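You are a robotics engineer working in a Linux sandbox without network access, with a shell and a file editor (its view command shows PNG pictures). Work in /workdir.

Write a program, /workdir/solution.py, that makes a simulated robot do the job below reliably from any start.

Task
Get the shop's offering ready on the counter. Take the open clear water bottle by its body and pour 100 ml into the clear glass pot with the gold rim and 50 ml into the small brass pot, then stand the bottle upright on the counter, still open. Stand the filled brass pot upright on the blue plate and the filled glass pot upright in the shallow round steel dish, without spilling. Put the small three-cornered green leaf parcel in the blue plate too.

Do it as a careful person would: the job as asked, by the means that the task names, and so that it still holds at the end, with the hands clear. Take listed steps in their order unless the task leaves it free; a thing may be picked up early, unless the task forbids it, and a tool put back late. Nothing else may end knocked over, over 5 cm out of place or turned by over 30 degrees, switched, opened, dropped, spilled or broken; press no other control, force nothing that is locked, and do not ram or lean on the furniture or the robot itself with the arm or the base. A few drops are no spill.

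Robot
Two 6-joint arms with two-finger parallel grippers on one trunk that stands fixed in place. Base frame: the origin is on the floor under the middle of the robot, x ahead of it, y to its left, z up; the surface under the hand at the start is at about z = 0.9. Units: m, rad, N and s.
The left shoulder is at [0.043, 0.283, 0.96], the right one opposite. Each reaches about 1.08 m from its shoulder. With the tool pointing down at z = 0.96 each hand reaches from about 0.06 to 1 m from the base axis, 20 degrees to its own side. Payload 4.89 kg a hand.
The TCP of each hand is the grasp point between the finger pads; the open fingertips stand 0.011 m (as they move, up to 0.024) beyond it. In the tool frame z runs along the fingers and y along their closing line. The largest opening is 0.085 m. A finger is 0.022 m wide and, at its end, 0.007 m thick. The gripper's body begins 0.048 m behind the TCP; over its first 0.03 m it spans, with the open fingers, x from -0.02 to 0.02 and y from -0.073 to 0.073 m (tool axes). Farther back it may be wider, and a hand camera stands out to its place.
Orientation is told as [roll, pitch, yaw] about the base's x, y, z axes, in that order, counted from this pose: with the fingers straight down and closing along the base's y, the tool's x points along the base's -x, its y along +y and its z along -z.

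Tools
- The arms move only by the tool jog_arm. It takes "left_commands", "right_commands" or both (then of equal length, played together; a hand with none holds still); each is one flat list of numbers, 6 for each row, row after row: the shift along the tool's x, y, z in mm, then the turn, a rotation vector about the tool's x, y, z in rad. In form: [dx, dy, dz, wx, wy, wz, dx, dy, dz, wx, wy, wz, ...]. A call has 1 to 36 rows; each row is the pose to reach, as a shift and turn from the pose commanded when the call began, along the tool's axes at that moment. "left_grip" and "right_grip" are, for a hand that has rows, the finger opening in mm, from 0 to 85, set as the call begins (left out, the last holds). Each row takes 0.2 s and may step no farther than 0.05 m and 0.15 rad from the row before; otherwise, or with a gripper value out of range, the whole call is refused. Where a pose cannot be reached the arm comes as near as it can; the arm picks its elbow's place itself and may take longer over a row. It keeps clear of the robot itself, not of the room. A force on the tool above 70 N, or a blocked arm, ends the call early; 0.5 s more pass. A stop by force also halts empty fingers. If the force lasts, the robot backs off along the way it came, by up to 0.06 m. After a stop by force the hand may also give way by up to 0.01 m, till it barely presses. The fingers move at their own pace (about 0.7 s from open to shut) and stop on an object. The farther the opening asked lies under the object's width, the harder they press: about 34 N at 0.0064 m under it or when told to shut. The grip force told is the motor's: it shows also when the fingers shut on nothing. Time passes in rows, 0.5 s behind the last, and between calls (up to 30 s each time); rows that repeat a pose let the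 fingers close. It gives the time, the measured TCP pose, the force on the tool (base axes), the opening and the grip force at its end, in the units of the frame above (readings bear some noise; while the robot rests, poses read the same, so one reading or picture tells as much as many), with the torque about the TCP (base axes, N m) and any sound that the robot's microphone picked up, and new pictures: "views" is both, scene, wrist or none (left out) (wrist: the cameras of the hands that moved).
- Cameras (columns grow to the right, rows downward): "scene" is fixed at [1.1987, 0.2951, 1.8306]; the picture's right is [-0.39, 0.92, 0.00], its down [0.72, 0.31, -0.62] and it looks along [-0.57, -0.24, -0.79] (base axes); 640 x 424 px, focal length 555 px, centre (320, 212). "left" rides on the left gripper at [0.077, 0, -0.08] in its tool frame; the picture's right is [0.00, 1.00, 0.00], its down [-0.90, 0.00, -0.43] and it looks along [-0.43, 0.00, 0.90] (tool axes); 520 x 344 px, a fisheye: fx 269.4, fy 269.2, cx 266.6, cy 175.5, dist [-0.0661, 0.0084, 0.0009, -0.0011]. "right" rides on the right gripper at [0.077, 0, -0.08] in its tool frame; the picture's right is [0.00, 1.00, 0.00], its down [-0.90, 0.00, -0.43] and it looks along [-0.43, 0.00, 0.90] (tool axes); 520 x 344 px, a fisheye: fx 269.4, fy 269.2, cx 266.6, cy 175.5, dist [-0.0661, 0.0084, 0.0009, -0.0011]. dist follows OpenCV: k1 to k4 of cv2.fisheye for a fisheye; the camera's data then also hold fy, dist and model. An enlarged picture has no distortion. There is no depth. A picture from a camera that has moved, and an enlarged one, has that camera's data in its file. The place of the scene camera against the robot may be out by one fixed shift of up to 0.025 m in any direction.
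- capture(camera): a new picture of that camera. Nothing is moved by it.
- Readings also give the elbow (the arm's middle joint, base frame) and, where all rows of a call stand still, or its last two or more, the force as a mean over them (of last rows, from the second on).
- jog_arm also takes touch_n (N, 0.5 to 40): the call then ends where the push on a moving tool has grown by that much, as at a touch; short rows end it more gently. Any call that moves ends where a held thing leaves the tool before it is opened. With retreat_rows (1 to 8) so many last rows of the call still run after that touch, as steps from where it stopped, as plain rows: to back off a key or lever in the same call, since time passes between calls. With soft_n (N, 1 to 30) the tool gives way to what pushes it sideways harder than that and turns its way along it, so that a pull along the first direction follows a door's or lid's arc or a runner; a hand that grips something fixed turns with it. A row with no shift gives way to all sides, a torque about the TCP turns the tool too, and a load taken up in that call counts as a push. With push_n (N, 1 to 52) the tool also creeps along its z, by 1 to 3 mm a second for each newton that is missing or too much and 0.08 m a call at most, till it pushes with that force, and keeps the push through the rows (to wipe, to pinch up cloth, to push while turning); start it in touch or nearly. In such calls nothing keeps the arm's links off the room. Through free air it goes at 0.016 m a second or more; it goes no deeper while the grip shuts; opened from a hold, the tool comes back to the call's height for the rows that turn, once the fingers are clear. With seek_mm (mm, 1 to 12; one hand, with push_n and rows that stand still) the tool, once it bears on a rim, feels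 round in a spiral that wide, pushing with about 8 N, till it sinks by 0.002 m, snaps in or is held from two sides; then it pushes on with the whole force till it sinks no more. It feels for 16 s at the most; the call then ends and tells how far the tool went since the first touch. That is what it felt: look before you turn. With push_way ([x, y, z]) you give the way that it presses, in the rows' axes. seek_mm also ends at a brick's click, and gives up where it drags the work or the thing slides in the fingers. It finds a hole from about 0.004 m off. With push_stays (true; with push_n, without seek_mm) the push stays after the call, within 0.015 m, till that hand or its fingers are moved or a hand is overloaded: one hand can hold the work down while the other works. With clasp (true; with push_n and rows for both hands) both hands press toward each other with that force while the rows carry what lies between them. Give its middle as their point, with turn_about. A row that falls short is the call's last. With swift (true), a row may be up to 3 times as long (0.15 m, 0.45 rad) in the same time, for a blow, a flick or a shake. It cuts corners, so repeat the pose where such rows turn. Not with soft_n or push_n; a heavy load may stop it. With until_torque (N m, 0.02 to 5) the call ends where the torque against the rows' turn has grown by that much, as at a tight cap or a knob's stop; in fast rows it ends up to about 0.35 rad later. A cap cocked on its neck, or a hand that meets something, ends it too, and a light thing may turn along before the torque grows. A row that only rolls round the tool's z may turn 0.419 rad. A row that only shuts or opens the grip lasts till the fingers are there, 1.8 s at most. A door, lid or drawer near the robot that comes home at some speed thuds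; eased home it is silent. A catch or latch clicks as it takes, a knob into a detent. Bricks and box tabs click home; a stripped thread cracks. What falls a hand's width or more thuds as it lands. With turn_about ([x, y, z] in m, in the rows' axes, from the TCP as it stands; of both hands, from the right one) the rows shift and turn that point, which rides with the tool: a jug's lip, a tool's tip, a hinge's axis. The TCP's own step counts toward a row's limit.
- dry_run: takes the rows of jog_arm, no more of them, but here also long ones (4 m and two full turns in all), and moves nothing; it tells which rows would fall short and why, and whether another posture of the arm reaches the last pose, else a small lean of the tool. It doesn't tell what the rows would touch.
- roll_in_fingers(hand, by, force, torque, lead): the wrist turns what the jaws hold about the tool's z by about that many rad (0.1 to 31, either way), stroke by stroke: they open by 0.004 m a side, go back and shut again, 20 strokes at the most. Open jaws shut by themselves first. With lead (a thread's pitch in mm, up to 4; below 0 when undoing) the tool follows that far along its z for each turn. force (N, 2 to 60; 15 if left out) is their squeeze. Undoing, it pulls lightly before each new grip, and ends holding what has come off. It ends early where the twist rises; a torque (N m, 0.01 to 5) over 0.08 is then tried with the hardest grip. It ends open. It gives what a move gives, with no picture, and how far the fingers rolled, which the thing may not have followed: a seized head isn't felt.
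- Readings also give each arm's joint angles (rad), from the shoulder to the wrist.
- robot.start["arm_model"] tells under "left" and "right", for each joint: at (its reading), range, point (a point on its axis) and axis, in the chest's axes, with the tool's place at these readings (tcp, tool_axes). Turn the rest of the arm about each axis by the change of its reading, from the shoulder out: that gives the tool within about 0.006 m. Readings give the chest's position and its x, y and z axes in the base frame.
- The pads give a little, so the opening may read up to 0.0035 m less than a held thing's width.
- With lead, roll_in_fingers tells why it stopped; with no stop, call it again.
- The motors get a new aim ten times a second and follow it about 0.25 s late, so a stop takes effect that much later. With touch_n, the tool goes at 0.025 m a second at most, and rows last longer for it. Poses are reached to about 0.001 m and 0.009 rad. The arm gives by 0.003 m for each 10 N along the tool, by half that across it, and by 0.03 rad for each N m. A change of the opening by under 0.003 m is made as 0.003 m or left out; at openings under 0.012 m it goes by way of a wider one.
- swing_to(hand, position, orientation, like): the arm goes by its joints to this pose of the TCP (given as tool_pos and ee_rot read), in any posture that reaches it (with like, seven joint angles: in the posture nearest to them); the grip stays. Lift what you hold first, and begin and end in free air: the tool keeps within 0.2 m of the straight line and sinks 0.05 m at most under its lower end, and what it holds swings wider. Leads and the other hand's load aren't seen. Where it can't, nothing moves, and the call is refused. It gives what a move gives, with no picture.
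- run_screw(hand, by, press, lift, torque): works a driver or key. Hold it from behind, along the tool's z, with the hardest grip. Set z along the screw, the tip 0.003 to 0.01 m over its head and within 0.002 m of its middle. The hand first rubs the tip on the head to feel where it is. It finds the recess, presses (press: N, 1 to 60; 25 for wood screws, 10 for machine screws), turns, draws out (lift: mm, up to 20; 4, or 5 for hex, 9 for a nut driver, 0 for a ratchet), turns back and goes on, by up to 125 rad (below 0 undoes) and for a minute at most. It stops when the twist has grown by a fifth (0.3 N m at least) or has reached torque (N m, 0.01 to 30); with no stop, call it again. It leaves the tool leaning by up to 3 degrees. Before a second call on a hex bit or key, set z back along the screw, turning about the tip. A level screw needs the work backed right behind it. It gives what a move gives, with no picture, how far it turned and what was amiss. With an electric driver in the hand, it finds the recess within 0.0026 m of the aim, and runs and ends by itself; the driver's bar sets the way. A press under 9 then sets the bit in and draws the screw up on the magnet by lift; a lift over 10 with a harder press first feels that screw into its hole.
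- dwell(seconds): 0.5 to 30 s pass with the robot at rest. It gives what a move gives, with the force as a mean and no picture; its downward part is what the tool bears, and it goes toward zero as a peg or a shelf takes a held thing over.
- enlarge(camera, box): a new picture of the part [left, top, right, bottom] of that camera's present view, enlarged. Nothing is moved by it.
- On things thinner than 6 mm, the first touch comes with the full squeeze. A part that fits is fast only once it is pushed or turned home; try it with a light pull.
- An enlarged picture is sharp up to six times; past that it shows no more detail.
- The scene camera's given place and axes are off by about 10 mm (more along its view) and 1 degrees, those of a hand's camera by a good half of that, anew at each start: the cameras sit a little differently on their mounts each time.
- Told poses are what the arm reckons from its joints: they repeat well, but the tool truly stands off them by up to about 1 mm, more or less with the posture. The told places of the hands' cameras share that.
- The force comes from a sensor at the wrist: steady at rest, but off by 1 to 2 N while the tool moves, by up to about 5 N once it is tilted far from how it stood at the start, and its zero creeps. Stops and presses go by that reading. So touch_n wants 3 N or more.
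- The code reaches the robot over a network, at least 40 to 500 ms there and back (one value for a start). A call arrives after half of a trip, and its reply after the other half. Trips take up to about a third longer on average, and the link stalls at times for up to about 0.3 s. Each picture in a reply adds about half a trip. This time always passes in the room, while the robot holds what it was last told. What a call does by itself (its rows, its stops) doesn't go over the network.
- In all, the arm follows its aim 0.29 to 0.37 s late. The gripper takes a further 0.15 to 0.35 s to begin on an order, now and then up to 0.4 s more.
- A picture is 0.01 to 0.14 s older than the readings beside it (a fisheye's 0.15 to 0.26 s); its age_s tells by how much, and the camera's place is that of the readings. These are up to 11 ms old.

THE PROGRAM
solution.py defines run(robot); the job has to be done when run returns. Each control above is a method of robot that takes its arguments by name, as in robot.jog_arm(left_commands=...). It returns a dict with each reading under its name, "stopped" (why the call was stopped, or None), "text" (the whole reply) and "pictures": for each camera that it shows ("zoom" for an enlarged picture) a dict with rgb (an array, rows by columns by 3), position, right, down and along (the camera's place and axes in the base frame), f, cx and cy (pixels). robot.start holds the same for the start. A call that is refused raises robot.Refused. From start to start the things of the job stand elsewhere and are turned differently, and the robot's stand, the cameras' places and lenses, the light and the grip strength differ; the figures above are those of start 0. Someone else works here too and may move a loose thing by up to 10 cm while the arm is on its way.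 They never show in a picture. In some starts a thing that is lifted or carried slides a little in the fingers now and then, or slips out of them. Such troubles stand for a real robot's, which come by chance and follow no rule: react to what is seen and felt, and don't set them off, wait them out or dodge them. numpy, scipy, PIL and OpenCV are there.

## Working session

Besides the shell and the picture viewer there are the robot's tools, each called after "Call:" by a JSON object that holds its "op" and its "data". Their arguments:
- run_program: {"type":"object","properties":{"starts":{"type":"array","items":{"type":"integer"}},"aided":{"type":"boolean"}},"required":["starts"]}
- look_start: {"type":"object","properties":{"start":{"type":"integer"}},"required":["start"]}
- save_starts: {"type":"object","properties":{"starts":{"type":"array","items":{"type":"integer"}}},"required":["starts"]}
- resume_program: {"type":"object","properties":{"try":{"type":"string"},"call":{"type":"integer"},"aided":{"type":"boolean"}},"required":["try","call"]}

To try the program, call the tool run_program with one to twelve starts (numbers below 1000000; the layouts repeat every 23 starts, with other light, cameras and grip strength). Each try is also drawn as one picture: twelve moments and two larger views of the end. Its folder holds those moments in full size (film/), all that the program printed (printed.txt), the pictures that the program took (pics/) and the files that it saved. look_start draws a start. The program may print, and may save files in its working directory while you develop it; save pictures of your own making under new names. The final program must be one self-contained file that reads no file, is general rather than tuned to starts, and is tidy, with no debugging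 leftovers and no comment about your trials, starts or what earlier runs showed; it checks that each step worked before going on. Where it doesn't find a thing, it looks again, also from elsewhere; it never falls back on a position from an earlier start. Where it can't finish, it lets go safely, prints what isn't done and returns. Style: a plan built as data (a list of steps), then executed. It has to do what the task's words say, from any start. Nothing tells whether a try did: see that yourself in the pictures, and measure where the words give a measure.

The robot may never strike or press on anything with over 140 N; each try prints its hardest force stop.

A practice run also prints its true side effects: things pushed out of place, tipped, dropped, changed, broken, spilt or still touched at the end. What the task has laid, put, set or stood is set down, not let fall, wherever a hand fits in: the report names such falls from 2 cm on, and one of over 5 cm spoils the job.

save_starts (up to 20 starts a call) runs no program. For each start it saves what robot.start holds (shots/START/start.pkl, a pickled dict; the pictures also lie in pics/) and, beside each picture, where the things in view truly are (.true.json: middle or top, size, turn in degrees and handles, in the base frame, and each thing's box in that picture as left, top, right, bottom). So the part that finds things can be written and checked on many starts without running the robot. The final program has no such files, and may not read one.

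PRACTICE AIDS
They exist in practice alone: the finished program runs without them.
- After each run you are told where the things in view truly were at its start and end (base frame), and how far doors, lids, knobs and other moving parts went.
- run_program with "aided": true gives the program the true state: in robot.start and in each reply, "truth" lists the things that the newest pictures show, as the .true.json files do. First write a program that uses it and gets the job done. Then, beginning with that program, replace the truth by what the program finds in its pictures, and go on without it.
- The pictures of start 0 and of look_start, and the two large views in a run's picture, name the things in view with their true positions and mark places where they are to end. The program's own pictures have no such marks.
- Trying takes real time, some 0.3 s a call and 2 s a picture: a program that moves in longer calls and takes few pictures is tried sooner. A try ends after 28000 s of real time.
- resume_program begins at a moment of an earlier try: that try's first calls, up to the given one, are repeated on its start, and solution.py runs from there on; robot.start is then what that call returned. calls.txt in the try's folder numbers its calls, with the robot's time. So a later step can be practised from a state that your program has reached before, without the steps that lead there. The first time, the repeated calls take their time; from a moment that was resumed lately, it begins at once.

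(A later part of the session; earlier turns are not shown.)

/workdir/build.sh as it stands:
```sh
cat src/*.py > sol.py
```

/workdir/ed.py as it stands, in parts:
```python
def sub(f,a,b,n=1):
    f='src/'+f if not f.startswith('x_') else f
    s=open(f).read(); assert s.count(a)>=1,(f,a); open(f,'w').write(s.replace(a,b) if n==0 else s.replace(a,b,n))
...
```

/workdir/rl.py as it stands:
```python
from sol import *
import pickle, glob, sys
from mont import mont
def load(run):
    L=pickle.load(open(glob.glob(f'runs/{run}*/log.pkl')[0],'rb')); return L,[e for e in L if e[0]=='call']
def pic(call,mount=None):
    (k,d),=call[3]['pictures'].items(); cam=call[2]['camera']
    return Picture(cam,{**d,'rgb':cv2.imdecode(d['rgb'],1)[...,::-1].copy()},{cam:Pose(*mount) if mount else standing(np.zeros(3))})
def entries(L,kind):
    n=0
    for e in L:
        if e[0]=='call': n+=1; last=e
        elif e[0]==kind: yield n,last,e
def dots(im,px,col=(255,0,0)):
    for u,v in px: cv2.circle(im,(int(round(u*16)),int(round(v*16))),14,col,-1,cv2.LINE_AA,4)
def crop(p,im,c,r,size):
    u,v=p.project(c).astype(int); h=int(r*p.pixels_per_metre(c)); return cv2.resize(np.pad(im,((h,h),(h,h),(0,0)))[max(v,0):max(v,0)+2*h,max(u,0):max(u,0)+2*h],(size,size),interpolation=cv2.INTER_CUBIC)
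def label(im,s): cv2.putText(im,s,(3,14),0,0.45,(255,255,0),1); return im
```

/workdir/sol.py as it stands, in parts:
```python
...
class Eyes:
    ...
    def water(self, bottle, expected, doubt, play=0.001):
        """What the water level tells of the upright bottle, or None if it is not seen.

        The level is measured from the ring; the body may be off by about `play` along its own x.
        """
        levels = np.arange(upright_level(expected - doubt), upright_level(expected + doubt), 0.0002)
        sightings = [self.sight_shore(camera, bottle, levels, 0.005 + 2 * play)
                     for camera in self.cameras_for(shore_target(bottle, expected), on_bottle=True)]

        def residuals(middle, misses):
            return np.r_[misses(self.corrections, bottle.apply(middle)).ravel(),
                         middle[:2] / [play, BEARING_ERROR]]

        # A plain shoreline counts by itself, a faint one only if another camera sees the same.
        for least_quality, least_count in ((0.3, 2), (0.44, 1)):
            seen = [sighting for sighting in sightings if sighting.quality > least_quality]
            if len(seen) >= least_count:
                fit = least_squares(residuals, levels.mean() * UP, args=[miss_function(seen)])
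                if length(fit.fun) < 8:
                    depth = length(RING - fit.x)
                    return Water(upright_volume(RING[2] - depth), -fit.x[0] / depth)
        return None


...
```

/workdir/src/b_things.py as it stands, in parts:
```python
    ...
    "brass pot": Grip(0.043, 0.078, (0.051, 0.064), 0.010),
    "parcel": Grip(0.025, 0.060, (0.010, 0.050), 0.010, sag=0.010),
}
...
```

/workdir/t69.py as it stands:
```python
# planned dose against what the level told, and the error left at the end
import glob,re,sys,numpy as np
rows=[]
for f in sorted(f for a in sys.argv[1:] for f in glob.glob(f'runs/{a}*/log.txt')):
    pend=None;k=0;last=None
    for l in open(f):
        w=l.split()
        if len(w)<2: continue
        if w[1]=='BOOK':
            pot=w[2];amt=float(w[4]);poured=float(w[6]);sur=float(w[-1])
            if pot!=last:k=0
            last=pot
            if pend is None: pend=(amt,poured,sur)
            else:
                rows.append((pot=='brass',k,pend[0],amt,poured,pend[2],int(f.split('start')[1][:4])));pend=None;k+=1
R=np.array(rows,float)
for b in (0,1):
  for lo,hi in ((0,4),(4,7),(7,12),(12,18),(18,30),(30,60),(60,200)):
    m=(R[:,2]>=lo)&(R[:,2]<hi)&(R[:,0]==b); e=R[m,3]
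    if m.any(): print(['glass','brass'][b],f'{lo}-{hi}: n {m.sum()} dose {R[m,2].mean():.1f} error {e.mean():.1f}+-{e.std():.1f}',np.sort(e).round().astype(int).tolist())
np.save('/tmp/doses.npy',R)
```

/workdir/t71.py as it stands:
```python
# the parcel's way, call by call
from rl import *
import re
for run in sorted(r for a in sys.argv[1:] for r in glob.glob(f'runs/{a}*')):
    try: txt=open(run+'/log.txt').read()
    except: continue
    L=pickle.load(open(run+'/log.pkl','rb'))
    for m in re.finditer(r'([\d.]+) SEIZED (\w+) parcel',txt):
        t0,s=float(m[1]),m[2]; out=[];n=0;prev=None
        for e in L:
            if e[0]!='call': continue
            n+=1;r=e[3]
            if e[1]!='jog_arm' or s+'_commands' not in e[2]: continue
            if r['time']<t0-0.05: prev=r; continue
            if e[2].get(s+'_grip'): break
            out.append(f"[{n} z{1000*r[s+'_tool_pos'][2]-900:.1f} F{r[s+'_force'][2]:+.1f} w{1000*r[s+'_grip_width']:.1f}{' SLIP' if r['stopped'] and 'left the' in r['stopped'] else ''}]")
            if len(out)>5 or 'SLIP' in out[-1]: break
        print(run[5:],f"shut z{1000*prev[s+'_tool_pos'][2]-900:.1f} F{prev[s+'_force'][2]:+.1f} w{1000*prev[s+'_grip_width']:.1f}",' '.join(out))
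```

```bash
cd /workdir; python3 - <<'E'
from ed import *
sub('b_things.py','0.010, sag=0.010),','0.015, sag=0.008),')
sub('f_eyes.py','''        for least_quality, least_count in ((0.3, 2), (0.44, 1)):
            seen = [sighting for sighting in sightings if sighting.quality > least_quality]
''','''        # Of three that disagree, the faintest is left out.
        sightings.sort(key=lambda sighting: -sighting.quality)
        for least_quality, least_count, most in ((0.3, 2, 3), (0.3, 2, 2), (0.44, 1, 3)):
            seen = [sighting for sighting in sightings[:most] if sighting.quality > least_quality]
''')
E
sh dev.sh; awk 'length>100' sol.py; tail -28 src/f_eyes.py; python3 t69.py 031 032; timeout 500 python3 t22.py 3 8 | tail
```

```text
        centre, quality = match_shore(picture, bottle, levels, reach)
        seen = picture.pose.inverse().apply(centre)
        return Sighting(camera, picture.told, seen, 1.0, quality, None)

    def water(self, bottle, expected, doubt, play=0.001):
        """What the water level tells of the upright bottle, or None if it is not seen.

        The level is measured from the ring; the body may be off by about `play` along its own x.
        """
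        levels = np.arange(upright_level(expected - doubt), upright_level(expected + doubt), 0.0002)
        sightings = [self.sight_shore(camera, bottle, levels, 0.005 + 2 * play)
                     for camera in self.cameras_for(shore_target(bottle, expected), on_bottle=True)]

        def residuals(middle, misses):
            return np.r_[misses(self.corrections, bottle.apply(middle)).ravel(),
                         middle[:2] / [play, BEARING_ERROR]]

        # A plain shoreline counts by itself, a faint one only if another camera sees the same.
        # Of three that disagree, the faintest is left out.
        sightings.sort(key=lambda sighting: -sighting.quality)
        for least_quality, least_count, most in ((0.3, 2, 3), (0.3, 2, 2), (0.44, 1, 3)):
            seen = [sighting for sighting in sightings[:most] if sighting.quality > least_quality]
            if len(seen) >= least_count:
                fit = least_squares(residuals, levels.mean() * UP, args=[miss_function(seen)])
                if length(fit.fun) < 8:
                    depth = length(RING - fit.x)
                    return Water(upright_volume(RING[2] - depth), -fit.x[0] / depth)
        return None
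glass 0-4: n 1 dose 2.9 error 2.8+-0.0 [3]
glass 4-7: n 7 dose 5.4 error 3.0+-1.2 [1, 2, 3, 3, 4, 4, 4]
glass 7-12: n 10 dose 9.6 error 0.6+-1.8 [-2, -1, -1, -1, 0, 0, 1, 2, 3, 4]
glass 12-18: n 3 dose 13.3 error 1.7+-0.7 [1, 2, 3]
glass 18-30: n 23 dose 22.9 error -0.6+-2.5 [-5, -4, -4, -3, -3, -2, -2, -2, -2, -1, -1, -1, -1, 0, 0, 1, 1, 1, 1, 2, 3, 4, 4]
glass 30-60: n 2 dose 33.0 error -1.6+-4.4 [-6, 3]
glass 60-200: n 24 dose 72.0 error -5.2+-7.4 [-23, -21, -13, -13, -12, -10, -10, -9, -6, -6, -4, -4, -4, -4, -3, -3, 0, 1, 1, 2, 2, 2, 6, 7]
brass 0-4: n 6 dose 3.2 error 3.0+-1.8 [0, 2, 3, 4, 4, 5]
brass 7-12: n 2 dose 9.8 error -1.0+-1.1 [-2, 0]
brass 12-18: n 19 dose 15.6 error 1.6+-2.7 [-2, -2, -2, -2, -1, -1, 0, 1, 1, 2, 2, 3, 3, 3, 3, 4, 5, 6, 7]
brass 18-30: n 4 dose 18.9 error -0.5+-3.5 [-5, -2, 1, 4]
brass 30-60: n 24 dose 33.0 error -1.5+-3.0 [-9, -8, -5, -4, -4, -4, -3, -3, -2, -2, -2, -2, -2, -1, 0, 0, 0, 0, 1, 2, 2, 3, 3, 4]
  3           ok t 229 cpu  7 jrate 1.4 high [0.0, 2.4, 1.8, 0.0] r-15,90,0 r30,90,0
  4           ok t 224 cpu  6 jrate 1.5 high [0.0, 2.6, 1.8, 0.0] r-15,90,0 r30,90,0
  5           ok t 221 cpu  5 jrate 1.5 high [6.6, 2.6, 1.8, 0.0] l-15,-90,0 l-15,-90,0
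  6           ok t 221 cpu  5 jrate 1.5 high [0.0, 2.6, 1.8, 0.0] r-15,90,0 r45,90,0
  7           ok t 221 cpu  5 jrate 1.3 high [0.0, 2.6, 1.8, 0.0] l-45,-90,0 l0,-90,0
MEAN high [1.32 2.56 1.8  0.  ] more than usual [1 0 0 0] 5
```

Call:
{"op": "run_program", "data": {"starts": [1128,1129,1130,1131,1132,1133,1134,1135,1136,1137,1138,1139]}}

```text
start 1128: the program ran to its end; ended at 348 s after 323 calls; force stops 0; side effects: none; picture: runs/033_start1128/film.png
truly, at the start (base frame, m): water bottle middle [0.494, -0.121, 1.041], turned 88.0 degrees; glass pot middle [0.491, -0.231, 0.934], turned -35.0 degrees; brass pot middle [0.599, 0.112, 0.93], turned 82.0 degrees; counter top top [0.773, 0.001, 0.9], turned -90.0 degrees; blue plate middle [0.62, 0.364, 0.913], turned -163.0 degrees; parts dish middle [0.607, -0.424, 0.911], turned 74.0 degrees; leaf parcel middle [0.706, 0.123, 0.91], turned 8.0 degrees
truly, at the end (base frame, m): water bottle middle [0.65, -0.134, 1.041], turned 138.0 degrees; glass pot middle [0.608, -0.423, 0.938], turned -65.0 degrees; brass pot middle [0.601, 0.396, 0.934], turned 112.0 degrees; counter top top [0.773, 0.001, 0.9], turned -90.0 degrees; blue plate middle [0.62, 0.364, 0.913], turned -163.0 degrees; parts dish middle [0.607, -0.424, 0.911], turned 74.0 degrees; leaf parcel middle [0.623, 0.319, 0.916], turned -11.0 degrees
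truly, parts that move: bronze reel bail turns from 0 (shut) to 118 (open) degrees: -0 at the start, -0 to -0 on the way, -0 at the end; bronze reel rotor turns from 0 (shut) to 360 (open) degrees: -0 at the start, -0 to -0 on the way, -0 at the end; small silver reel bail turns from 0 (shut) to 118 (open) degrees: -0 at the start, -0 to -0 on the way, -0 at the end; large silver reel bail turns from 0 (shut) to 118 (open) degrees: -0 at the start, -0 to -0 on the way, -0 at the end; large silver reel rotor turns from 0 (shut) to 360 (open) degrees: 0 at the start, 0 to 0 on the way, 0 at the end; small silver reel rotor turns from 0 (shut) to 360 (open) degrees: -0 at the start, -0 to -0 on the way, -0 at the end; small silver reel crank turns from 0 (shut) to 360 (open) degrees: -0 at the start, -0 to -0 on the way, -0 at the end; medium silver reel rotor turns from 0 (shut) to 360 (open) degrees: -0 at the start, -0 to -0 on the way, -0 at the end
Poured 103 ml into the glass pot
Poured 49 ml into the brass pot
The bottle holds 153 ml less than before
Done

start 1129: the program ran to its end; ended at 511 s after 347 calls; force stops 0; side effects: none; picture: runs/033_start1129/film.png
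truly, at the start (base frame, m): water bottle middle [0.543, -0.002, 1.041], turned 173.0 degrees; glass pot middle [0.533, -0.242, 0.934], turned -41.0 degrees; brass pot middle [0.753, 0.095, 0.93], turned 36.0 degrees; counter top top [0.773, 0.0, 0.9], turned -90.0 degrees; blue plate middle [0.559, 0.374, 0.913], turned 3.0 degrees; parts dish middle [0.623, -0.421, 0.911], turned 71.0 degrees; leaf parcel middle [0.459, 0.134, 0.91], turned -122.0 degrees
truly, at the end (base frame, m): water bottle middle [0.581, -0.034, 1.041], turned -177.0 degrees; glass pot middle [0.623, -0.423, 0.938], turned -55.0 degrees; brass pot middle [0.576, 0.403, 0.934], turned 36.0 degrees; counter top top [0.773, 0.0, 0.9], turned -90.0 degrees; blue plate middle [0.559, 0.374, 0.913], turned 3.0 degrees; parts dish middle [0.623, -0.421, 0.911], turned 71.0 degrees; leaf parcel middle [0.524, 0.351, 0.914], turned -78.0 degrees
truly, parts that move: bronze reel bail turns from 0 (shut) to 118 (open) degrees: -0 at the start, -0 to -0 on the way, -0 at the end; bronze reel rotor turns from 0 (shut) to 360 (open) degrees: -0 at the start, -0 to -0 on the way, -0 at the end; small silver reel bail turns from 0 (shut) to 118 (open) degrees: -0 at the start, -0 to -0 on the way, -0 at the end; large silver reel bail turns from 0 (shut) to 118 (open) degrees: -0 at the start, -0 to -0 on the way, -0 at the end; medium silver reel rotor turns from 0 (shut) to 360 (open) degrees: -0 at the start, -0 to -0 on the way, -0 at the end; small silver reel rotor turns from 0 (shut) to 360 (open) degrees: -0 at the start, -0 to -0 on the way, -0 at the end; small silver reel crank turns from 0 (shut) to 360 (open) degrees: -0 at the start, -0 to -0 on the way, -0 at the end; medium silver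 reel bail turns from 0 (shut) to 118 (open) degrees: -0 at the start, -0 to -0 on the way, -0 at the end
Poured 101 ml into the glass pot
Poured 48 ml into the brass pot
The bottle holds 150 ml less than before
put the parcel in the plate: the parcel has slipped out of the fingers
Done

start 1130: the program ran to its end; ended at 519 s after 329 calls; force stops 0; side effects: none; picture: runs/033_start1130/film.png
truly, at the start (base frame, m): water bottle middle [0.552, -0.114, 1.041], turned -130.0 degrees; glass pot middle [0.632, -0.298, 0.934], turned -61.0 degrees; brass pot middle [0.495, 0.079, 0.93], turned -51.0 degrees; counter top top [0.823, 0.051, 0.9], turned -90.0 degrees; blue plate middle [0.573, 0.516, 0.913], turned 94.0 degrees; parts dish middle [0.632, -0.461, 0.911], turned 49.0 degrees; leaf parcel middle [0.751, 0.199, 0.91], turned -77.0 degrees
truly, at the end (base frame, m): water bottle middle [0.676, -0.037, 1.041], turned -70.0 degrees; glass pot middle [0.632, -0.462, 0.938], turned -76.0 degrees; brass pot middle [0.555, 0.545, 0.934], turned 9.0 degrees; counter top top [0.823, 0.051, 0.9], turned -90.0 degrees; blue plate middle [0.573, 0.516, 0.913], turned 94.0 degrees; parts dish middle [0.632, -0.461, 0.911], turned 49.0 degrees; leaf parcel middle [0.575, 0.471, 0.916], turned -14.0 degrees
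truly, parts that move: large silver reel bail turns from 0 (shut) to 118 (open) degrees: -0 at the start, -0 to -0 on the way, -0 at the end; large silver reel rotor turns from 0 (shut) to 360 (open) degrees: 0 at the start, 0 to 0 on the way, 0 at the end; small silver reel rotor turns from 0 (shut) to 360 (open) degrees: -0 at the start, -0 to -0 on the way, -0 at the end; small silver reel crank turns from 0 (shut) to 360 (open) degrees: -0 at the start, -0 to -0 on the way, -0 at the end; small silver reel bail turns from 0 (shut) to 118 (open) degrees: -0 at the start, -0 to -0 on the way, -0 at the end; small silver reel grip turns from 0 (shut) to 360 (open) degrees: 0 at the start, 0 to 0 on the way, 0 at the end; bronze reel rotor turns from 0 (shut) to 360 (open) degrees: -0 at the start, -0 to -0 on the way, -0 at the end; bronze reel crank turns from 0 (shut) to 360 (open) degrees: -0 at the start, -0 to -0 on the way, -0 at the end
Poured 100 ml into the glass pot
Poured 49 ml into the brass pot
The bottle holds 152 ml less than before
Done

start 1131: the program ran to its end; ended at 430 s after 323 calls; force stops 0; side effects: none; picture: runs/033_start1131/film.png
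truly, at the start (base frame, m): water bottle middle [0.626, -0.056, 1.041], turned -102.0 degrees; glass pot middle [0.619, -0.241, 0.934], turned -140.0 degrees; brass pot middle [0.682, 0.168, 0.93], turned -157.0 degrees; counter top top [0.823, 0.05, 0.9], turned -90.0 degrees; blue plate middle [0.611, 0.571, 0.913], turned 66.0 degrees; parts dish middle [0.635, -0.52, 0.911], turned -58.0 degrees; leaf parcel middle [0.502, 0.282, 0.91], turned 131.0 degrees
truly, at the end (base frame, m): water bottle middle [0.603, -0.038, 1.041], turned -87.0 degrees; glass pot middle [0.634, -0.519, 0.938], turned -170.0 degrees; brass pot middle [0.629, 0.604, 0.934], turned -127.0 degrees; counter top top [0.823, 0.05, 0.9], turned -90.0 degrees; blue plate middle [0.611, 0.571, 0.913], turned 66.0 degrees; parts dish middle [0.635, -0.52, 0.911], turned -58.0 degrees; leaf parcel middle [0.6, 0.548, 0.916], turned -148.0 degrees
truly, parts that move: large silver reel bail turns from 0 (shut) to 118 (open) degrees: -0 at the start, -0 to -0 on the way, -0 at the end; large silver reel rotor turns from 0 (shut) to 360 (open) degrees: 0 at the start, 0 to 0 on the way, 0 at the end; small silver reel rotor turns from 0 (shut) to 360 (open) degrees: -0 at the start, -0 to -0 on the way, -0 at the end; small silver reel bail turns from 0 (shut) to 118 (open) degrees: -0 at the start, -0 to -0 on the way, -0 at the end; small silver reel crank turns from 0 (shut) to 360 (open) degrees: -0 at the start, -0 to -0 on the way, -0 at the end; medium silver reel rotor turns from 0 (shut) to 360 (open) degrees: -0 at the start, -0 to -0 on the way, -0 at the end; medium silver reel crank turns from 0 (shut) to 360 (open) degrees: -0 at the start, -0 to -0 on the way, -0 at the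 end; bronze reel rotor turns from 0 (shut) to 360 (open) degrees: -0 at the start, -0 to -0 on the way, -0 at the end
Poured 99 ml into the glass pot
Poured 47 ml into the brass pot
The bottle holds 149 ml less than before
Done

start 1132: the program ran to its end; ended at 460 s after 333 calls; force stops 0; side effects: none; picture: runs/033_start1132/film.png
truly, at the start (base frame, m): water bottle middle [0.562, -0.026, 1.041], turned 93.0 degrees; glass pot middle [0.596, -0.141, 0.934], turned -150.0 degrees; brass pot middle [0.684, 0.163, 0.93], turned -9.0 degrees; counter top top [0.823, 0.1, 0.9], turned -90.0 degrees; blue plate middle [0.662, 0.4, 0.913], turned 116.0 degrees; parts dish middle [0.64, -0.316, 0.911], turned 167.0 degrees; leaf parcel middle [0.552, 0.106, 0.91], turned -143.0 degrees
truly, at the end (base frame, m): water bottle middle [0.724, -0.061, 1.041], turned 80.0 degrees; glass pot middle [0.64, -0.315, 0.938], turned -165.0 degrees; brass pot middle [0.662, 0.438, 0.934], turned 5.0 degrees; counter top top [0.823, 0.1, 0.9], turned -90.0 degrees; blue plate middle [0.662, 0.4, 0.913], turned 116.0 degrees; parts dish middle [0.64, -0.316, 0.911], turned 167.0 degrees; leaf parcel middle [0.645, 0.376, 0.916], turned -132.0 degrees
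truly, parts that move: large silver reel bail turns from 0 (shut) to 118 (open) degrees: -0 at the start, -0 to -0 on the way, -0 at the end; large silver reel rotor turns from 0 (shut) to 360 (open) degrees: 0 at the start, 0 to 0 on the way, 0 at the end; medium silver reel rotor turns from 0 (shut) to 360 (open) degrees: -0 at the start, -0 to -0 on the way, -0 at the end; small silver reel rotor turns from 0 (shut) to 360 (open) degrees: -0 at the start, -0 to -0 on the way, -0 at the end; medium silver reel crank turns from 0 (shut) to 360 (open) degrees: -0 at the start, -0 to -0 on the way, -0 at the end; small silver reel crank turns from 0 (shut) to 360 (open) degrees: -0 at the start, -0 to -0 on the way, -0 at the end; small silver reel bail turns from 0 (shut) to 118 (open) degrees: -0 at the start, -0 to -0 on the way, -0 at the end; bronze reel rotor turns from 0 (shut) to 360 (open) degrees: -0 at the start, -0 to -0 on the way, -0 at the end
Poured 98 ml into the glass pot
Poured 50 ml into the brass pot
The bottle holds 150 ml less than before
Done

start 1133: the program ran to its end; ended at 339 s after 305 calls; force stops 0; side effects: none; picture: runs/033_start1133/film.png
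truly, at the start (base frame, m): water bottle middle [0.682, -0.088, 1.041], turned -32.0 degrees; glass pot middle [0.686, -0.226, 0.934], turned 160.0 degrees; brass pot middle [0.651, 0.077, 0.93], turned 113.0 degrees; counter top top [0.823, 0.05, 0.9], turned -90.0 degrees; blue plate middle [0.681, 0.415, 0.913], turned 119.0 degrees; parts dish middle [0.619, -0.575, 0.911], turned 106.0 degrees; leaf parcel middle [0.507, 0.161, 0.91], turned -82.0 degrees
truly, at the end (base frame, m): water bottle middle [0.628, -0.082, 1.041], turned 14.0 degrees; glass pot middle [0.618, -0.576, 0.938], turned 130.0 degrees; brass pot middle [0.699, 0.445, 0.934], turned 142.0 degrees; counter top top [0.823, 0.05, 0.9], turned -90.0 degrees; blue plate middle [0.681, 0.415, 0.913], turned 119.0 degrees; parts dish middle [0.619, -0.575, 0.911], turned 106.0 degrees; leaf parcel middle [0.649, 0.391, 0.914], turned -74.0 degrees
truly, parts that move: large silver reel bail turns from 0 (shut) to 118 (open) degrees: -0 at the start, -0 to -0 on the way, -0 at the end; large silver reel rotor turns from 0 (shut) to 360 (open) degrees: 0 at the start, 0 to 0 on the way, 0 at the end; small silver reel rotor turns from 0 (shut) to 360 (open) degrees: -0 at the start, -0 to -0 on the way, -0 at the end; medium silver reel rotor turns from 0 (shut) to 360 (open) degrees: -0 at the start, -0 to -0 on the way, -0 at the end; medium silver reel crank turns from 0 (shut) to 360 (open) degrees: -0 at the start, -0 to -0 on the way, -0 at the end; medium silver reel anti-reverse switch turns from -22 (shut) to 22 (open) degrees: -22 at the start, -22 to -22 on the way, -22 at the end; small silver reel crank turns from 0 (shut) to 360 (open) degrees: -0 at the start, -0 to -0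 on the way, -0 at the end; small silver reel bail turns from 0 (shut) to 118 (open) degrees: -0 at the start, -0 to -0 on the way, -0 at the end
Poured 101 ml into the glass pot
Poured 48 ml into the brass pot
The bottle holds 151 ml less than before
Done

start 1134: the program ran to its end; ended at 363 s after 337 calls; force stops 0; side effects: none; picture: runs/033_start1134/film.png
truly, at the start (base frame, m): water bottle middle [0.614, -0.035, 1.041], turned 31.0 degrees; glass pot middle [0.643, -0.185, 0.934], turned 12.0 degrees; brass pot middle [0.757, 0.189, 0.93], turned 174.0 degrees; counter top top [0.823, 0.051, 0.9], turned -90.0 degrees; blue plate middle [0.6, 0.567, 0.913], turned -119.0 degrees; parts dish middle [0.582, -0.383, 0.911], turned -22.0 degrees; leaf parcel middle [0.595, 0.354, 0.91], turned 17.0 degrees
truly, at the end (base frame, m): water bottle middle [0.582, 0.035, 1.041], turned 42.0 degrees; glass pot middle [0.581, -0.383, 0.938], turned -1.0 degrees; brass pot middle [0.599, 0.603, 0.934], turned -170.0 degrees; counter top top [0.823, 0.051, 0.9], turned -90.0 degrees; blue plate middle [0.6, 0.567, 0.913], turned -119.0 degrees; parts dish middle [0.582, -0.383, 0.911], turned -22.0 degrees; leaf parcel middle [0.601, 0.527, 0.914], turned -25.0 degrees
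truly, parts that move: large silver reel bail turns from 0 (shut) to 118 (open) degrees: -0 at the start, -0 to -0 on the way, -0 at the end; medium silver reel rotor turns from 0 (shut) to 360 (open) degrees: -0 at the start, -0 to -0 on the way, -0 at the end; large silver reel rotor turns from 0 (shut) to 360 (open) degrees: 0 at the start, 0 to 0 on the way, 0 at the end; small silver reel rotor turns from 0 (shut) to 360 (open) degrees: -0 at the start, -0 to -0 on the way, -0 at the end; medium silver reel crank turns from 0 (shut) to 360 (open) degrees: -0 at the start, -0 to -0 on the way, -0 at the end; small silver reel crank turns from 0 (shut) to 360 (open) degrees: -0 at the start, -0 to -0 on the way, -0 at the end; small silver reel bail turns from 0 (shut) to 118 (open) degrees: -0 at the start, -0 to -0 on the way, -0 at the end; bronze reel rotor turns from 0 (shut) to 360 (open) degrees: -0 at the start, -0 to -0 on the way, -0 at the end
Poured 97 ml into the glass pot
Poured 55 ml into the brass pot
The bottle holds 149 ml less than before
Done

start 1135: the program ran to its end; ended at 353 s after 350 calls; force stops 0; side effects: none; picture: runs/033_start1135/film.png
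truly, at the start (base frame, m): water bottle middle [0.51, -0.036, 1.041], turned 40.0 degrees; glass pot middle [0.48, -0.206, 0.934], turned -166.0 degrees; brass pot middle [0.671, 0.139, 0.93], turned 135.0 degrees; counter top top [0.773, 0.05, 0.9], turned -90.0 degrees; blue plate middle [0.544, 0.408, 0.913], turned 137.0 degrees; parts dish middle [0.611, -0.238, 0.911], turned 1.0 degrees; leaf parcel middle [0.468, 0.112, 0.91], turned -76.0 degrees; bottle cap middle [0.72, -0.05, 0.908], turned -90.0 degrees; small silver reel spool middle [0.872, 0.38, 0.962], turned -103.0 degrees; small silver reel rotor middle [0.873, 0.368, 0.946], turned to -0.0 degrees (shut 0.0, open 360.0); small silver reel middle [0.844, 0.364, 0.938], turned -103.0 degrees
truly, at the end (base frame, m): water bottle middle [0.63, -0.061, 1.041], turned 27.0 degrees; glass pot middle [0.611, -0.239, 0.938], turned 173.0 degrees; brass pot middle [0.544, 0.444, 0.934], turned 166.0 degrees; counter top top [0.773, 0.05, 0.9], turned -90.0 degrees; blue plate middle [0.544, 0.408, 0.913], turned 137.0 degrees; parts dish middle [0.611, -0.238, 0.911], turned 1.0 degrees; leaf parcel middle [0.524, 0.368, 0.916], turned -43.0 degrees
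truly, parts that move: small silver reel rotor turns from 0 (shut) to 360 (open) degrees: -0 at the start, -0 to -0 on the way, -0 at the end; small silver reel bail turns from 0 (shut) to 118 (open) degrees: -0 at the start, -0 to -0 on the way, -0 at the end; bronze reel bail turns from 0 (shut) to 118 (open) degrees: -0 at the start, -0 to -0 on the way, -0 at the end; large silver reel bail turns from 0 (shut) to 118 (open) degrees: -0 at the start, -0 to -0 on the way, -0 at the end; large silver reel rotor turns from 0 (shut) to 360 (open) degrees: 0 at the start, 0 to 0 on the way, 0 at the end; medium silver reel rotor turns from 0 (shut) to 360 (open) degrees: -0 at the start, -0 to -0 on the way, -0 at the end; medium silver reel crank turns from 0 (shut) to 360 (open) degrees: -0 at the start, -0 to -0 on the way, -0 at the end; medium silver reel bail turns from 0 (shut) to 118 (open) degrees: -0 at the start, -0 to -0 on the way, -0 at the end
Poured 99 ml into the glass pot
Poured 48 ml into the brass pot
The bottle holds 150 ml less than before
Done

start 1136: the program ran to its end; ended at 386 s after 332 calls; force stops 0; side effects: none; picture: runs/033_start1136/film.png
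truly, at the start (base frame, m): water bottle middle [0.699, 0.015, 1.041], turned 23.0 degrees; glass pot middle [0.701, -0.126, 0.934], turned -38.0 degrees; brass pot middle [0.549, 0.032, 0.93], turned -117.0 degrees; counter top top [0.873, 0.1, 0.9], turned -90.0 degrees; blue plate middle [0.618, 0.628, 0.913], turned 114.0 degrees; parts dish middle [0.593, -0.445, 0.911], turned 0.0 degrees; leaf parcel middle [0.65, 0.22, 0.91], turned -32.0 degrees
truly, at the end (base frame, m): water bottle middle [0.773, 0.058, 1.041], turned 82.0 degrees; glass pot middle [0.591, -0.446, 0.938], turned -72.0 degrees; brass pot middle [0.618, 0.664, 0.934], turned -48.0 degrees; counter top top [0.873, 0.1, 0.9], turned -90.0 degrees; blue plate middle [0.618, 0.628, 0.913], turned 114.0 degrees; parts dish middle [0.593, -0.445, 0.911], turned 0.0 degrees; leaf parcel middle [0.601, 0.591, 0.914], turned -47.0 degrees
truly, parts that move: large silver reel bail turns from 0 (shut) to 118 (open) degrees: -0 at the start, -0 to -0 on the way, -0 at the end; large silver reel rotor turns from 0 (shut) to 360 (open) degrees: 0 at the start, 0 to 0 on the way, 0 at the end; medium silver reel rotor turns from 0 (shut) to 360 (open) degrees: -0 at the start, -0 to -0 on the way, -0 at the end; medium silver reel bail turns from 0 (shut) to 118 (open) degrees: -0 at the start, -0 to -0 on the way, -0 at the end; large silver reel crank turns from 0 (shut) to 360 (open) degrees: 0 at the start, 0 to 0 on the way, 0 at the end; small silver reel rotor turns from 0 (shut) to 360 (open) degrees: -0 at the start, -0 to -0 on the way, -0 at the end; small silver reel crank turns from 0 (shut) to 360 (open) degrees: -0 at the start, -0 to -0 on the way, -0 at the end; bronze reel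 rotor turns from 0 (shut) to 360 (open) degrees: -0 at the start, -0 to -0 on the way, -0 at the end
Poured 99 ml into the glass pot
Poured 51 ml into the brass pot
The bottle holds 146 ml less than before
Done

start 1137: the program ran to its end; ended at 364 s after 336 calls; force stops 0; side effects: none; picture: runs/033_start1137/film.png
truly, at the start (base frame, m): water bottle middle [0.618, -0.071, 1.041], turned -150.0 degrees; glass pot middle [0.685, -0.242, 0.934], turned 156.0 degrees; brass pot middle [0.47, 0.004, 0.93], turned -132.0 degrees; counter top top [0.773, 0.1, 0.9], turned -90.0 degrees; blue plate middle [0.566, 0.622, 0.913], turned 160.0 degrees; parts dish middle [0.532, -0.448, 0.911], turned -85.0 degrees; leaf parcel middle [0.435, 0.141, 0.91], turned -93.0 degrees
truly, at the end (base frame, m): water bottle middle [0.675, 0.084, 1.041], turned -144.0 degrees; glass pot middle [0.532, -0.451, 0.938], turned 140.0 degrees; brass pot middle [0.566, 0.655, 0.934], turned -57.0 degrees; counter top top [0.773, 0.1, 0.9], turned -90.0 degrees; blue plate middle [0.566, 0.622, 0.913], turned 160.0 degrees; parts dish middle [0.532, -0.448, 0.911], turned -85.0 degrees; leaf parcel middle [0.548, 0.586, 0.914], turned -45.0 degrees
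truly, parts that move: small silver reel rotor turns from 0 (shut) to 360 (open) degrees: -0 at the start, -0 to -0 on the way, -0 at the end; small silver reel bail turns from 0 (shut) to 118 (open) degrees: -0 at the start, -0 to -0 on the way, -0 at the end; large silver reel bail turns from 0 (shut) to 118 (open) degrees: -0 at the start, -0 to -0 on the way, -0 at the end; large silver reel rotor turns from 0 (shut) to 360 (open) degrees: 0 at the start, 0 to 0 on the way, 0 at the end; medium silver reel rotor turns from 0 (shut) to 360 (open) degrees: -0 at the start, -0 to -0 on the way, -0 at the end; small silver reel grip turns from 0 (shut) to 360 (open) degrees: 0 at the start, 0 to 0 on the way, 0 at the end; bronze reel rotor turns from 0 (shut) to 360 (open) degrees: -0 at the start, -0 to -0 on the way, -0 at the end; bronze reel bail turns from 0 (shut) to 118 (open) degrees: -0 at the start, -0 to -0 on the way, -0 at the end
Poured 102 ml into the glass pot
Poured 51 ml into the brass pot
The bottle holds 153 ml less than before
Done

start 1138: the program ran to its end; ended at 363 s after 312 calls; force stops 0; side effects: none; picture: runs/033_start1138/film.png
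truly, at the start (base frame, m): water bottle middle [0.624, -0.099, 1.041], turned -126.0 degrees; glass pot middle [0.592, -0.35, 0.934], turned -180.0 degrees; brass pot middle [0.665, 0.031, 0.93], turned 58.0 degrees; counter top top [0.823, 0.001, 0.9], turned -90.0 degrees; blue plate middle [0.574, 0.41, 0.913], turned 90.0 degrees; parts dish middle [0.591, -0.639, 0.911], turned 101.0 degrees; leaf parcel middle [0.527, 0.113, 0.91], turned -161.0 degrees
truly, at the end (base frame, m): water bottle middle [0.579, -0.132, 1.041], turned -77.0 degrees; glass pot middle [0.59, -0.638, 0.938], turned 151.0 degrees; brass pot middle [0.574, 0.446, 0.934], turned 88.0 degrees; counter top top [0.823, 0.001, 0.9], turned -90.0 degrees; blue plate middle [0.574, 0.41, 0.913], turned 90.0 degrees; parts dish middle [0.591, -0.639, 0.911], turned 101.0 degrees; leaf parcel middle [0.576, 0.382, 0.916], turned -116.0 degrees
truly, parts that move: large silver reel bail turns from 0 (shut) to 118 (open) degrees: -0 at the start, -0 to -0 on the way, -0 at the end; large silver reel rotor turns from 0 (shut) to 360 (open) degrees: 0 at the start, 0 to 0 on the way, 0 at the end; small silver reel rotor turns from 0 (shut) to 360 (open) degrees: -0 at the start, -0 to -0 on the way, -0 at the end; small silver reel bail turns from 0 (shut) to 118 (open) degrees: -0 at the start, -0 to -0 on the way, -0 at the end; medium silver reel rotor turns from 0 (shut) to 360 (open) degrees: -0 at the start, -0 to -0 on the way, -0 at the end; medium silver reel crank turns from 0 (shut) to 360 (open) degrees: -0 at the start, -0 to -0 on the way, -0 at the end; small silver reel crank turns from 0 (shut) to 360 (open) degrees: -0 at the start, -0 to -0 on the way, -0 at the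 end; bronze reel rotor turns from 0 (shut) to 360 (open) degrees: -0 at the start, -0 to -0 on the way, -0 at the end
Poured 101 ml into the glass pot
Poured 50 ml into the brass pot
The bottle holds 154 ml less than before
Done

start 1139: the program ran to its end; ended at 467 s after 321 calls; force stops 0; side effects: none; picture: runs/033_start1139/film.png
truly, at the start (base frame, m): water bottle middle [0.521, -0.069, 1.041], turned -72.0 degrees; glass pot middle [0.502, -0.246, 0.934], turned -159.0 degrees; brass pot middle [0.467, 0.075, 0.93], turned -71.0 degrees; counter top top [0.773, 0.051, 0.9], turned -90.0 degrees; blue plate middle [0.624, 0.32, 0.913], turned -80.0 degrees; parts dish middle [0.606, -0.511, 0.911], turned -135.0 degrees; leaf parcel middle [0.578, 0.034, 0.91], turned -2.0 degrees
truly, at the end (base frame, m): water bottle middle [0.676, -0.155, 1.041], turned -121.0 degrees; glass pot middle [0.606, -0.51, 0.938], turned 171.0 degrees; brass pot middle [0.623, 0.357, 0.934], turned -26.0 degrees; counter top top [0.773, 0.051, 0.9], turned -90.0 degrees; blue plate middle [0.624, 0.32, 0.913], turned -80.0 degrees; parts dish middle [0.606, -0.511, 0.911], turned -135.0 degrees; leaf parcel middle [0.605, 0.281, 0.916], turned -44.0 degrees
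truly, parts that move: small silver reel rotor turns from 0 (shut) to 360 (open) degrees: -0 at the start, -0 to -0 on the way, -0 at the end; small silver reel bail turns from 0 (shut) to 118 (open) degrees: -0 at the start, -0 to -0 on the way, -0 at the end; bronze reel bail turns from 0 (shut) to 118 (open) degrees: -0 at the start, -0 to -0 on the way, -0 at the end; large silver reel bail turns from 0 (shut) to 118 (open) degrees: -0 at the start, -0 to -0 on the way, -0 at the end; large silver reel rotor turns from 0 (shut) to 360 (open) degrees: 0 at the start, 0 to 0 on the way, 0 at the end; medium silver reel rotor turns from 0 (shut) to 360 (open) degrees: -0 at the start, -0 to -0 on the way, -0 at the end; small silver reel crank turns from 0 (shut) to 360 (open) degrees: -0 at the start, -0 to -0 on the way, -0 at the end; bronze reel rotor turns from 0 (shut) to 360 (open) degrees: -0 at the start, -0 to -0 on the way, -0 at the end
Poured 97 ml into the glass pot
Poured 52 ml into the brass pot
The bottle holds 148 ml less than before
Done
```

```bash
cd /workdir; rm -rf src_033; cp -r src src_033; python3 t69.py 031 032 033; python3 t71.py 033; sh build.sh; cp sol.py solution.py; python3 -c "import solution"; md5sum solution.py; grep -n "print(" solution.py
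```

```text
glass 0-4: n 3 dose 2.9 error 1.6+-1.2 [0, 2, 3]
glass 4-7: n 9 dose 5.6 error 3.0+-1.0 [1, 2, 3, 3, 3, 3, 4, 4, 4]
glass 7-12: n 16 dose 9.0 error 0.9+-1.7 [-2, -1, -1, -1, -1, 0, 0, 0, 1, 1, 1, 2, 2, 3, 4, 4]
glass 12-18: n 6 dose 14.2 error 1.1+-2.2 [-2, -1, 1, 2, 3, 4]
glass 18-30: n 34 dose 23.4 error -0.6+-2.2 [-5, -4, -4, -4, -3, -3, -3, -2, -2, -2, -2, -2, -1, -1, -1, -1, -1, -1, 0, 0, 0, 0, 0, 0, 1, 1, 1, 1, 1, 2, 2, 3, 4, 4]
glass 30-60: n 2 dose 33.0 error -1.6+-4.4 [-6, 3]
glass 60-200: n 36 dose 72.0 error -5.0+-7.3 [-23, -21, -16, -15, -13, -13, -12, -11, -10, -10, -9, -8, -6, -6, -6, -5, -5, -4, -4, -4, -4, -4, -3, -3, 0, 0, 0, 1, 1, 2, 2, 2, 3, 6, 7, 10]
brass 0-4: n 10 dose 3.1 error 2.6+-2.1 [0, 0, 0, 2, 2, 3, 4, 4, 5, 6]
brass 4-7: n 2 dose 4.5 error 2.9+-0.1 [3, 3]
brass 7-12: n 2 dose 9.8 error -1.0+-1.1 [-2, 0]
brass 12-18: n 27 dose 15.7 error 1.3+-2.6 [-2, -2, -2, -2, -2, -1, -1, -1, -1, 0, 0, 0, 0, 1, 1, 2, 2, 2, 3, 3, 3, 3, 4, 4, 5, 6, 7]
brass 18-30: n 8 dose 18.8 error -0.9+-2.7 [-5, -4, -2, -1, -1, 0, 1, 4]
brass 30-60: n 36 dose 33.0 error -1.9+-3.0 [-9, -8, -7, -7, -5, -5, -4, -4, -4, -4, -3, -3, -3, -3, -2, -2, -2, -2, -2, -2, -1, -1, -1, -1, 0, 0, 0, 0, 1, 1, 1, 2, 2, 3, 3, 4]
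033_start1128 shut z28.9 F+6.9 w39.5 [281 z43.8 F-0.6 w37.5] [283 z48.9 F-0.9 w37.5] [284 z32.7 F+1.3 w37.5] [289 z51.6 F-0.2 w37.5] [290 z41.4 F-0.1 w37.5]
033_start1129 shut z27.5 F+5.3 w40.8 [282 z45.8 F+0.0 w37.6] [287 z47.9 F+0.0 w2.4 SLIP]
033_start1129 shut z26.8 F+5.6 w41.3 [304 z45.7 F+0.0 w37.6] [309 z48.1 F+0.2 w37.6] [310 z32.3 F+0.9 w37.6] [315 z51.3 F-0.3 w37.6] [316 z42.8 F+0.7 w37.6]
033_start1130 shut z28.3 F+6.8 w40.5 [290 z45.1 F-0.2 w38.5] [292 z48.2 F+0.4 w38.5] [293 z32.0 F+1.4 w38.5] [297 z51.0 F+0.2 w38.5] [298 z44.9 F+1.2 w36.7]
033_start1131 shut z28.6 F+9.5 w39.9 [283 z44.2 F+0.5 w36.7] [287 z47.6 F+0.2 w36.7] [288 z34.9 F+1.6 w36.7] [291 z53.1 F+0.9 w36.7] [292 z40.9 F+0.7 w36.7]
033_start1132 shut z27.8 F+7.3 w40.3 [292 z45.3 F+0.1 w38.0] [296 z48.1 F+0.7 w38.0] [297 z32.3 F+1.3 w38.0] [301 z51.2 F+0.8 w37.6] [302 z40.1 F+1.1 w37.6]
033_start1133 shut z28.3 F+6.9 w39.9 [263 z44.4 F+0.6 w37.5] [267 z48.2 F+0.7 w37.5] [268 z32.5 F+1.3 w37.5] [273 z51.2 F+1.1 w37.5] [274 z42.7 F+1.5 w37.5]
033_start1134 shut z28.8 F+8.9 w39.6 [296 z44.5 F-1.4 w38.1] [300 z47.9 F-0.4 w38.1] [301 z32.0 F+0.6 w38.1] [305 z50.6 F-0.4 w38.1] [306 z39.2 F-0.1 w38.1]
033_start1135 shut z28.1 F+7.0 w40.6 [278 z44.8 F-0.8 w38.6] [289 z48.2 F-1.2 w34.7] [290 z41.6 F+0.5 w34.7]
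033_start1135 shut z28.2 F+6.4 w40.2 [308 z44.6 F-1.2 w38.2] [318 z51.9 F-0.5 w38.2] [319 z40.1 F+0.4 w38.2]
033_start1136 shut z28.2 F+6.1 w40.0 [292 z45.0 F-0.8 w35.2] [297 z47.1 F-0.3 w35.2] [298 z37.7 F+0.9 w35.2] [301 z55.9 F-0.2 w35.2] [302 z47.1 F+0.3 w35.2]
033_start1137 shut z28.1 F+6.8 w40.3 [288 z45.1 F-0.5 w37.6] [299 z48.1 F-0.2 w37.3] [300 z33.2 F+0.9 w37.3] [304 z51.7 F+0.4 w37.3] [305 z44.3 F+0.7 w37.3]
033_start1138 shut z28.0 F+6.1 w40.3 [272 z45.1 F-1.2 w38.4] [276 z47.9 F-0.2 w38.1] [277 z31.4 F+1.4 w38.1] [280 z50.4 F+0.3 w38.1] [281 z42.6 F+0.1 w38.1]
033_start1139 shut z27.8 F+6.5 w40.8 [278 z45.9 F-0.9 w38.4] [284 z47.4 F+0.3 w38.4] [285 z31.2 F+0.7 w38.4] [289 z50.3 F-0.1 w38.4] [290 z41.7 F+0.7 w38.4]
8990d18502c1138707a51ed5df40fd59  solution.py
1697:            print(f"Poured {amount:.0f} ml into the {pot}")
1700:            print(f"The bottle holds {self.first_volume - volume:.0f} ml less than before")
1850:            print(f"{step.title}: {trouble}")
1861:            print("Not done: " + "; ".join(later.title for later in PLAN[index:]))
1863:    print("Done")
1865:        print(f"The {name} slipped out of the fingers on the way and may have lost water")
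```

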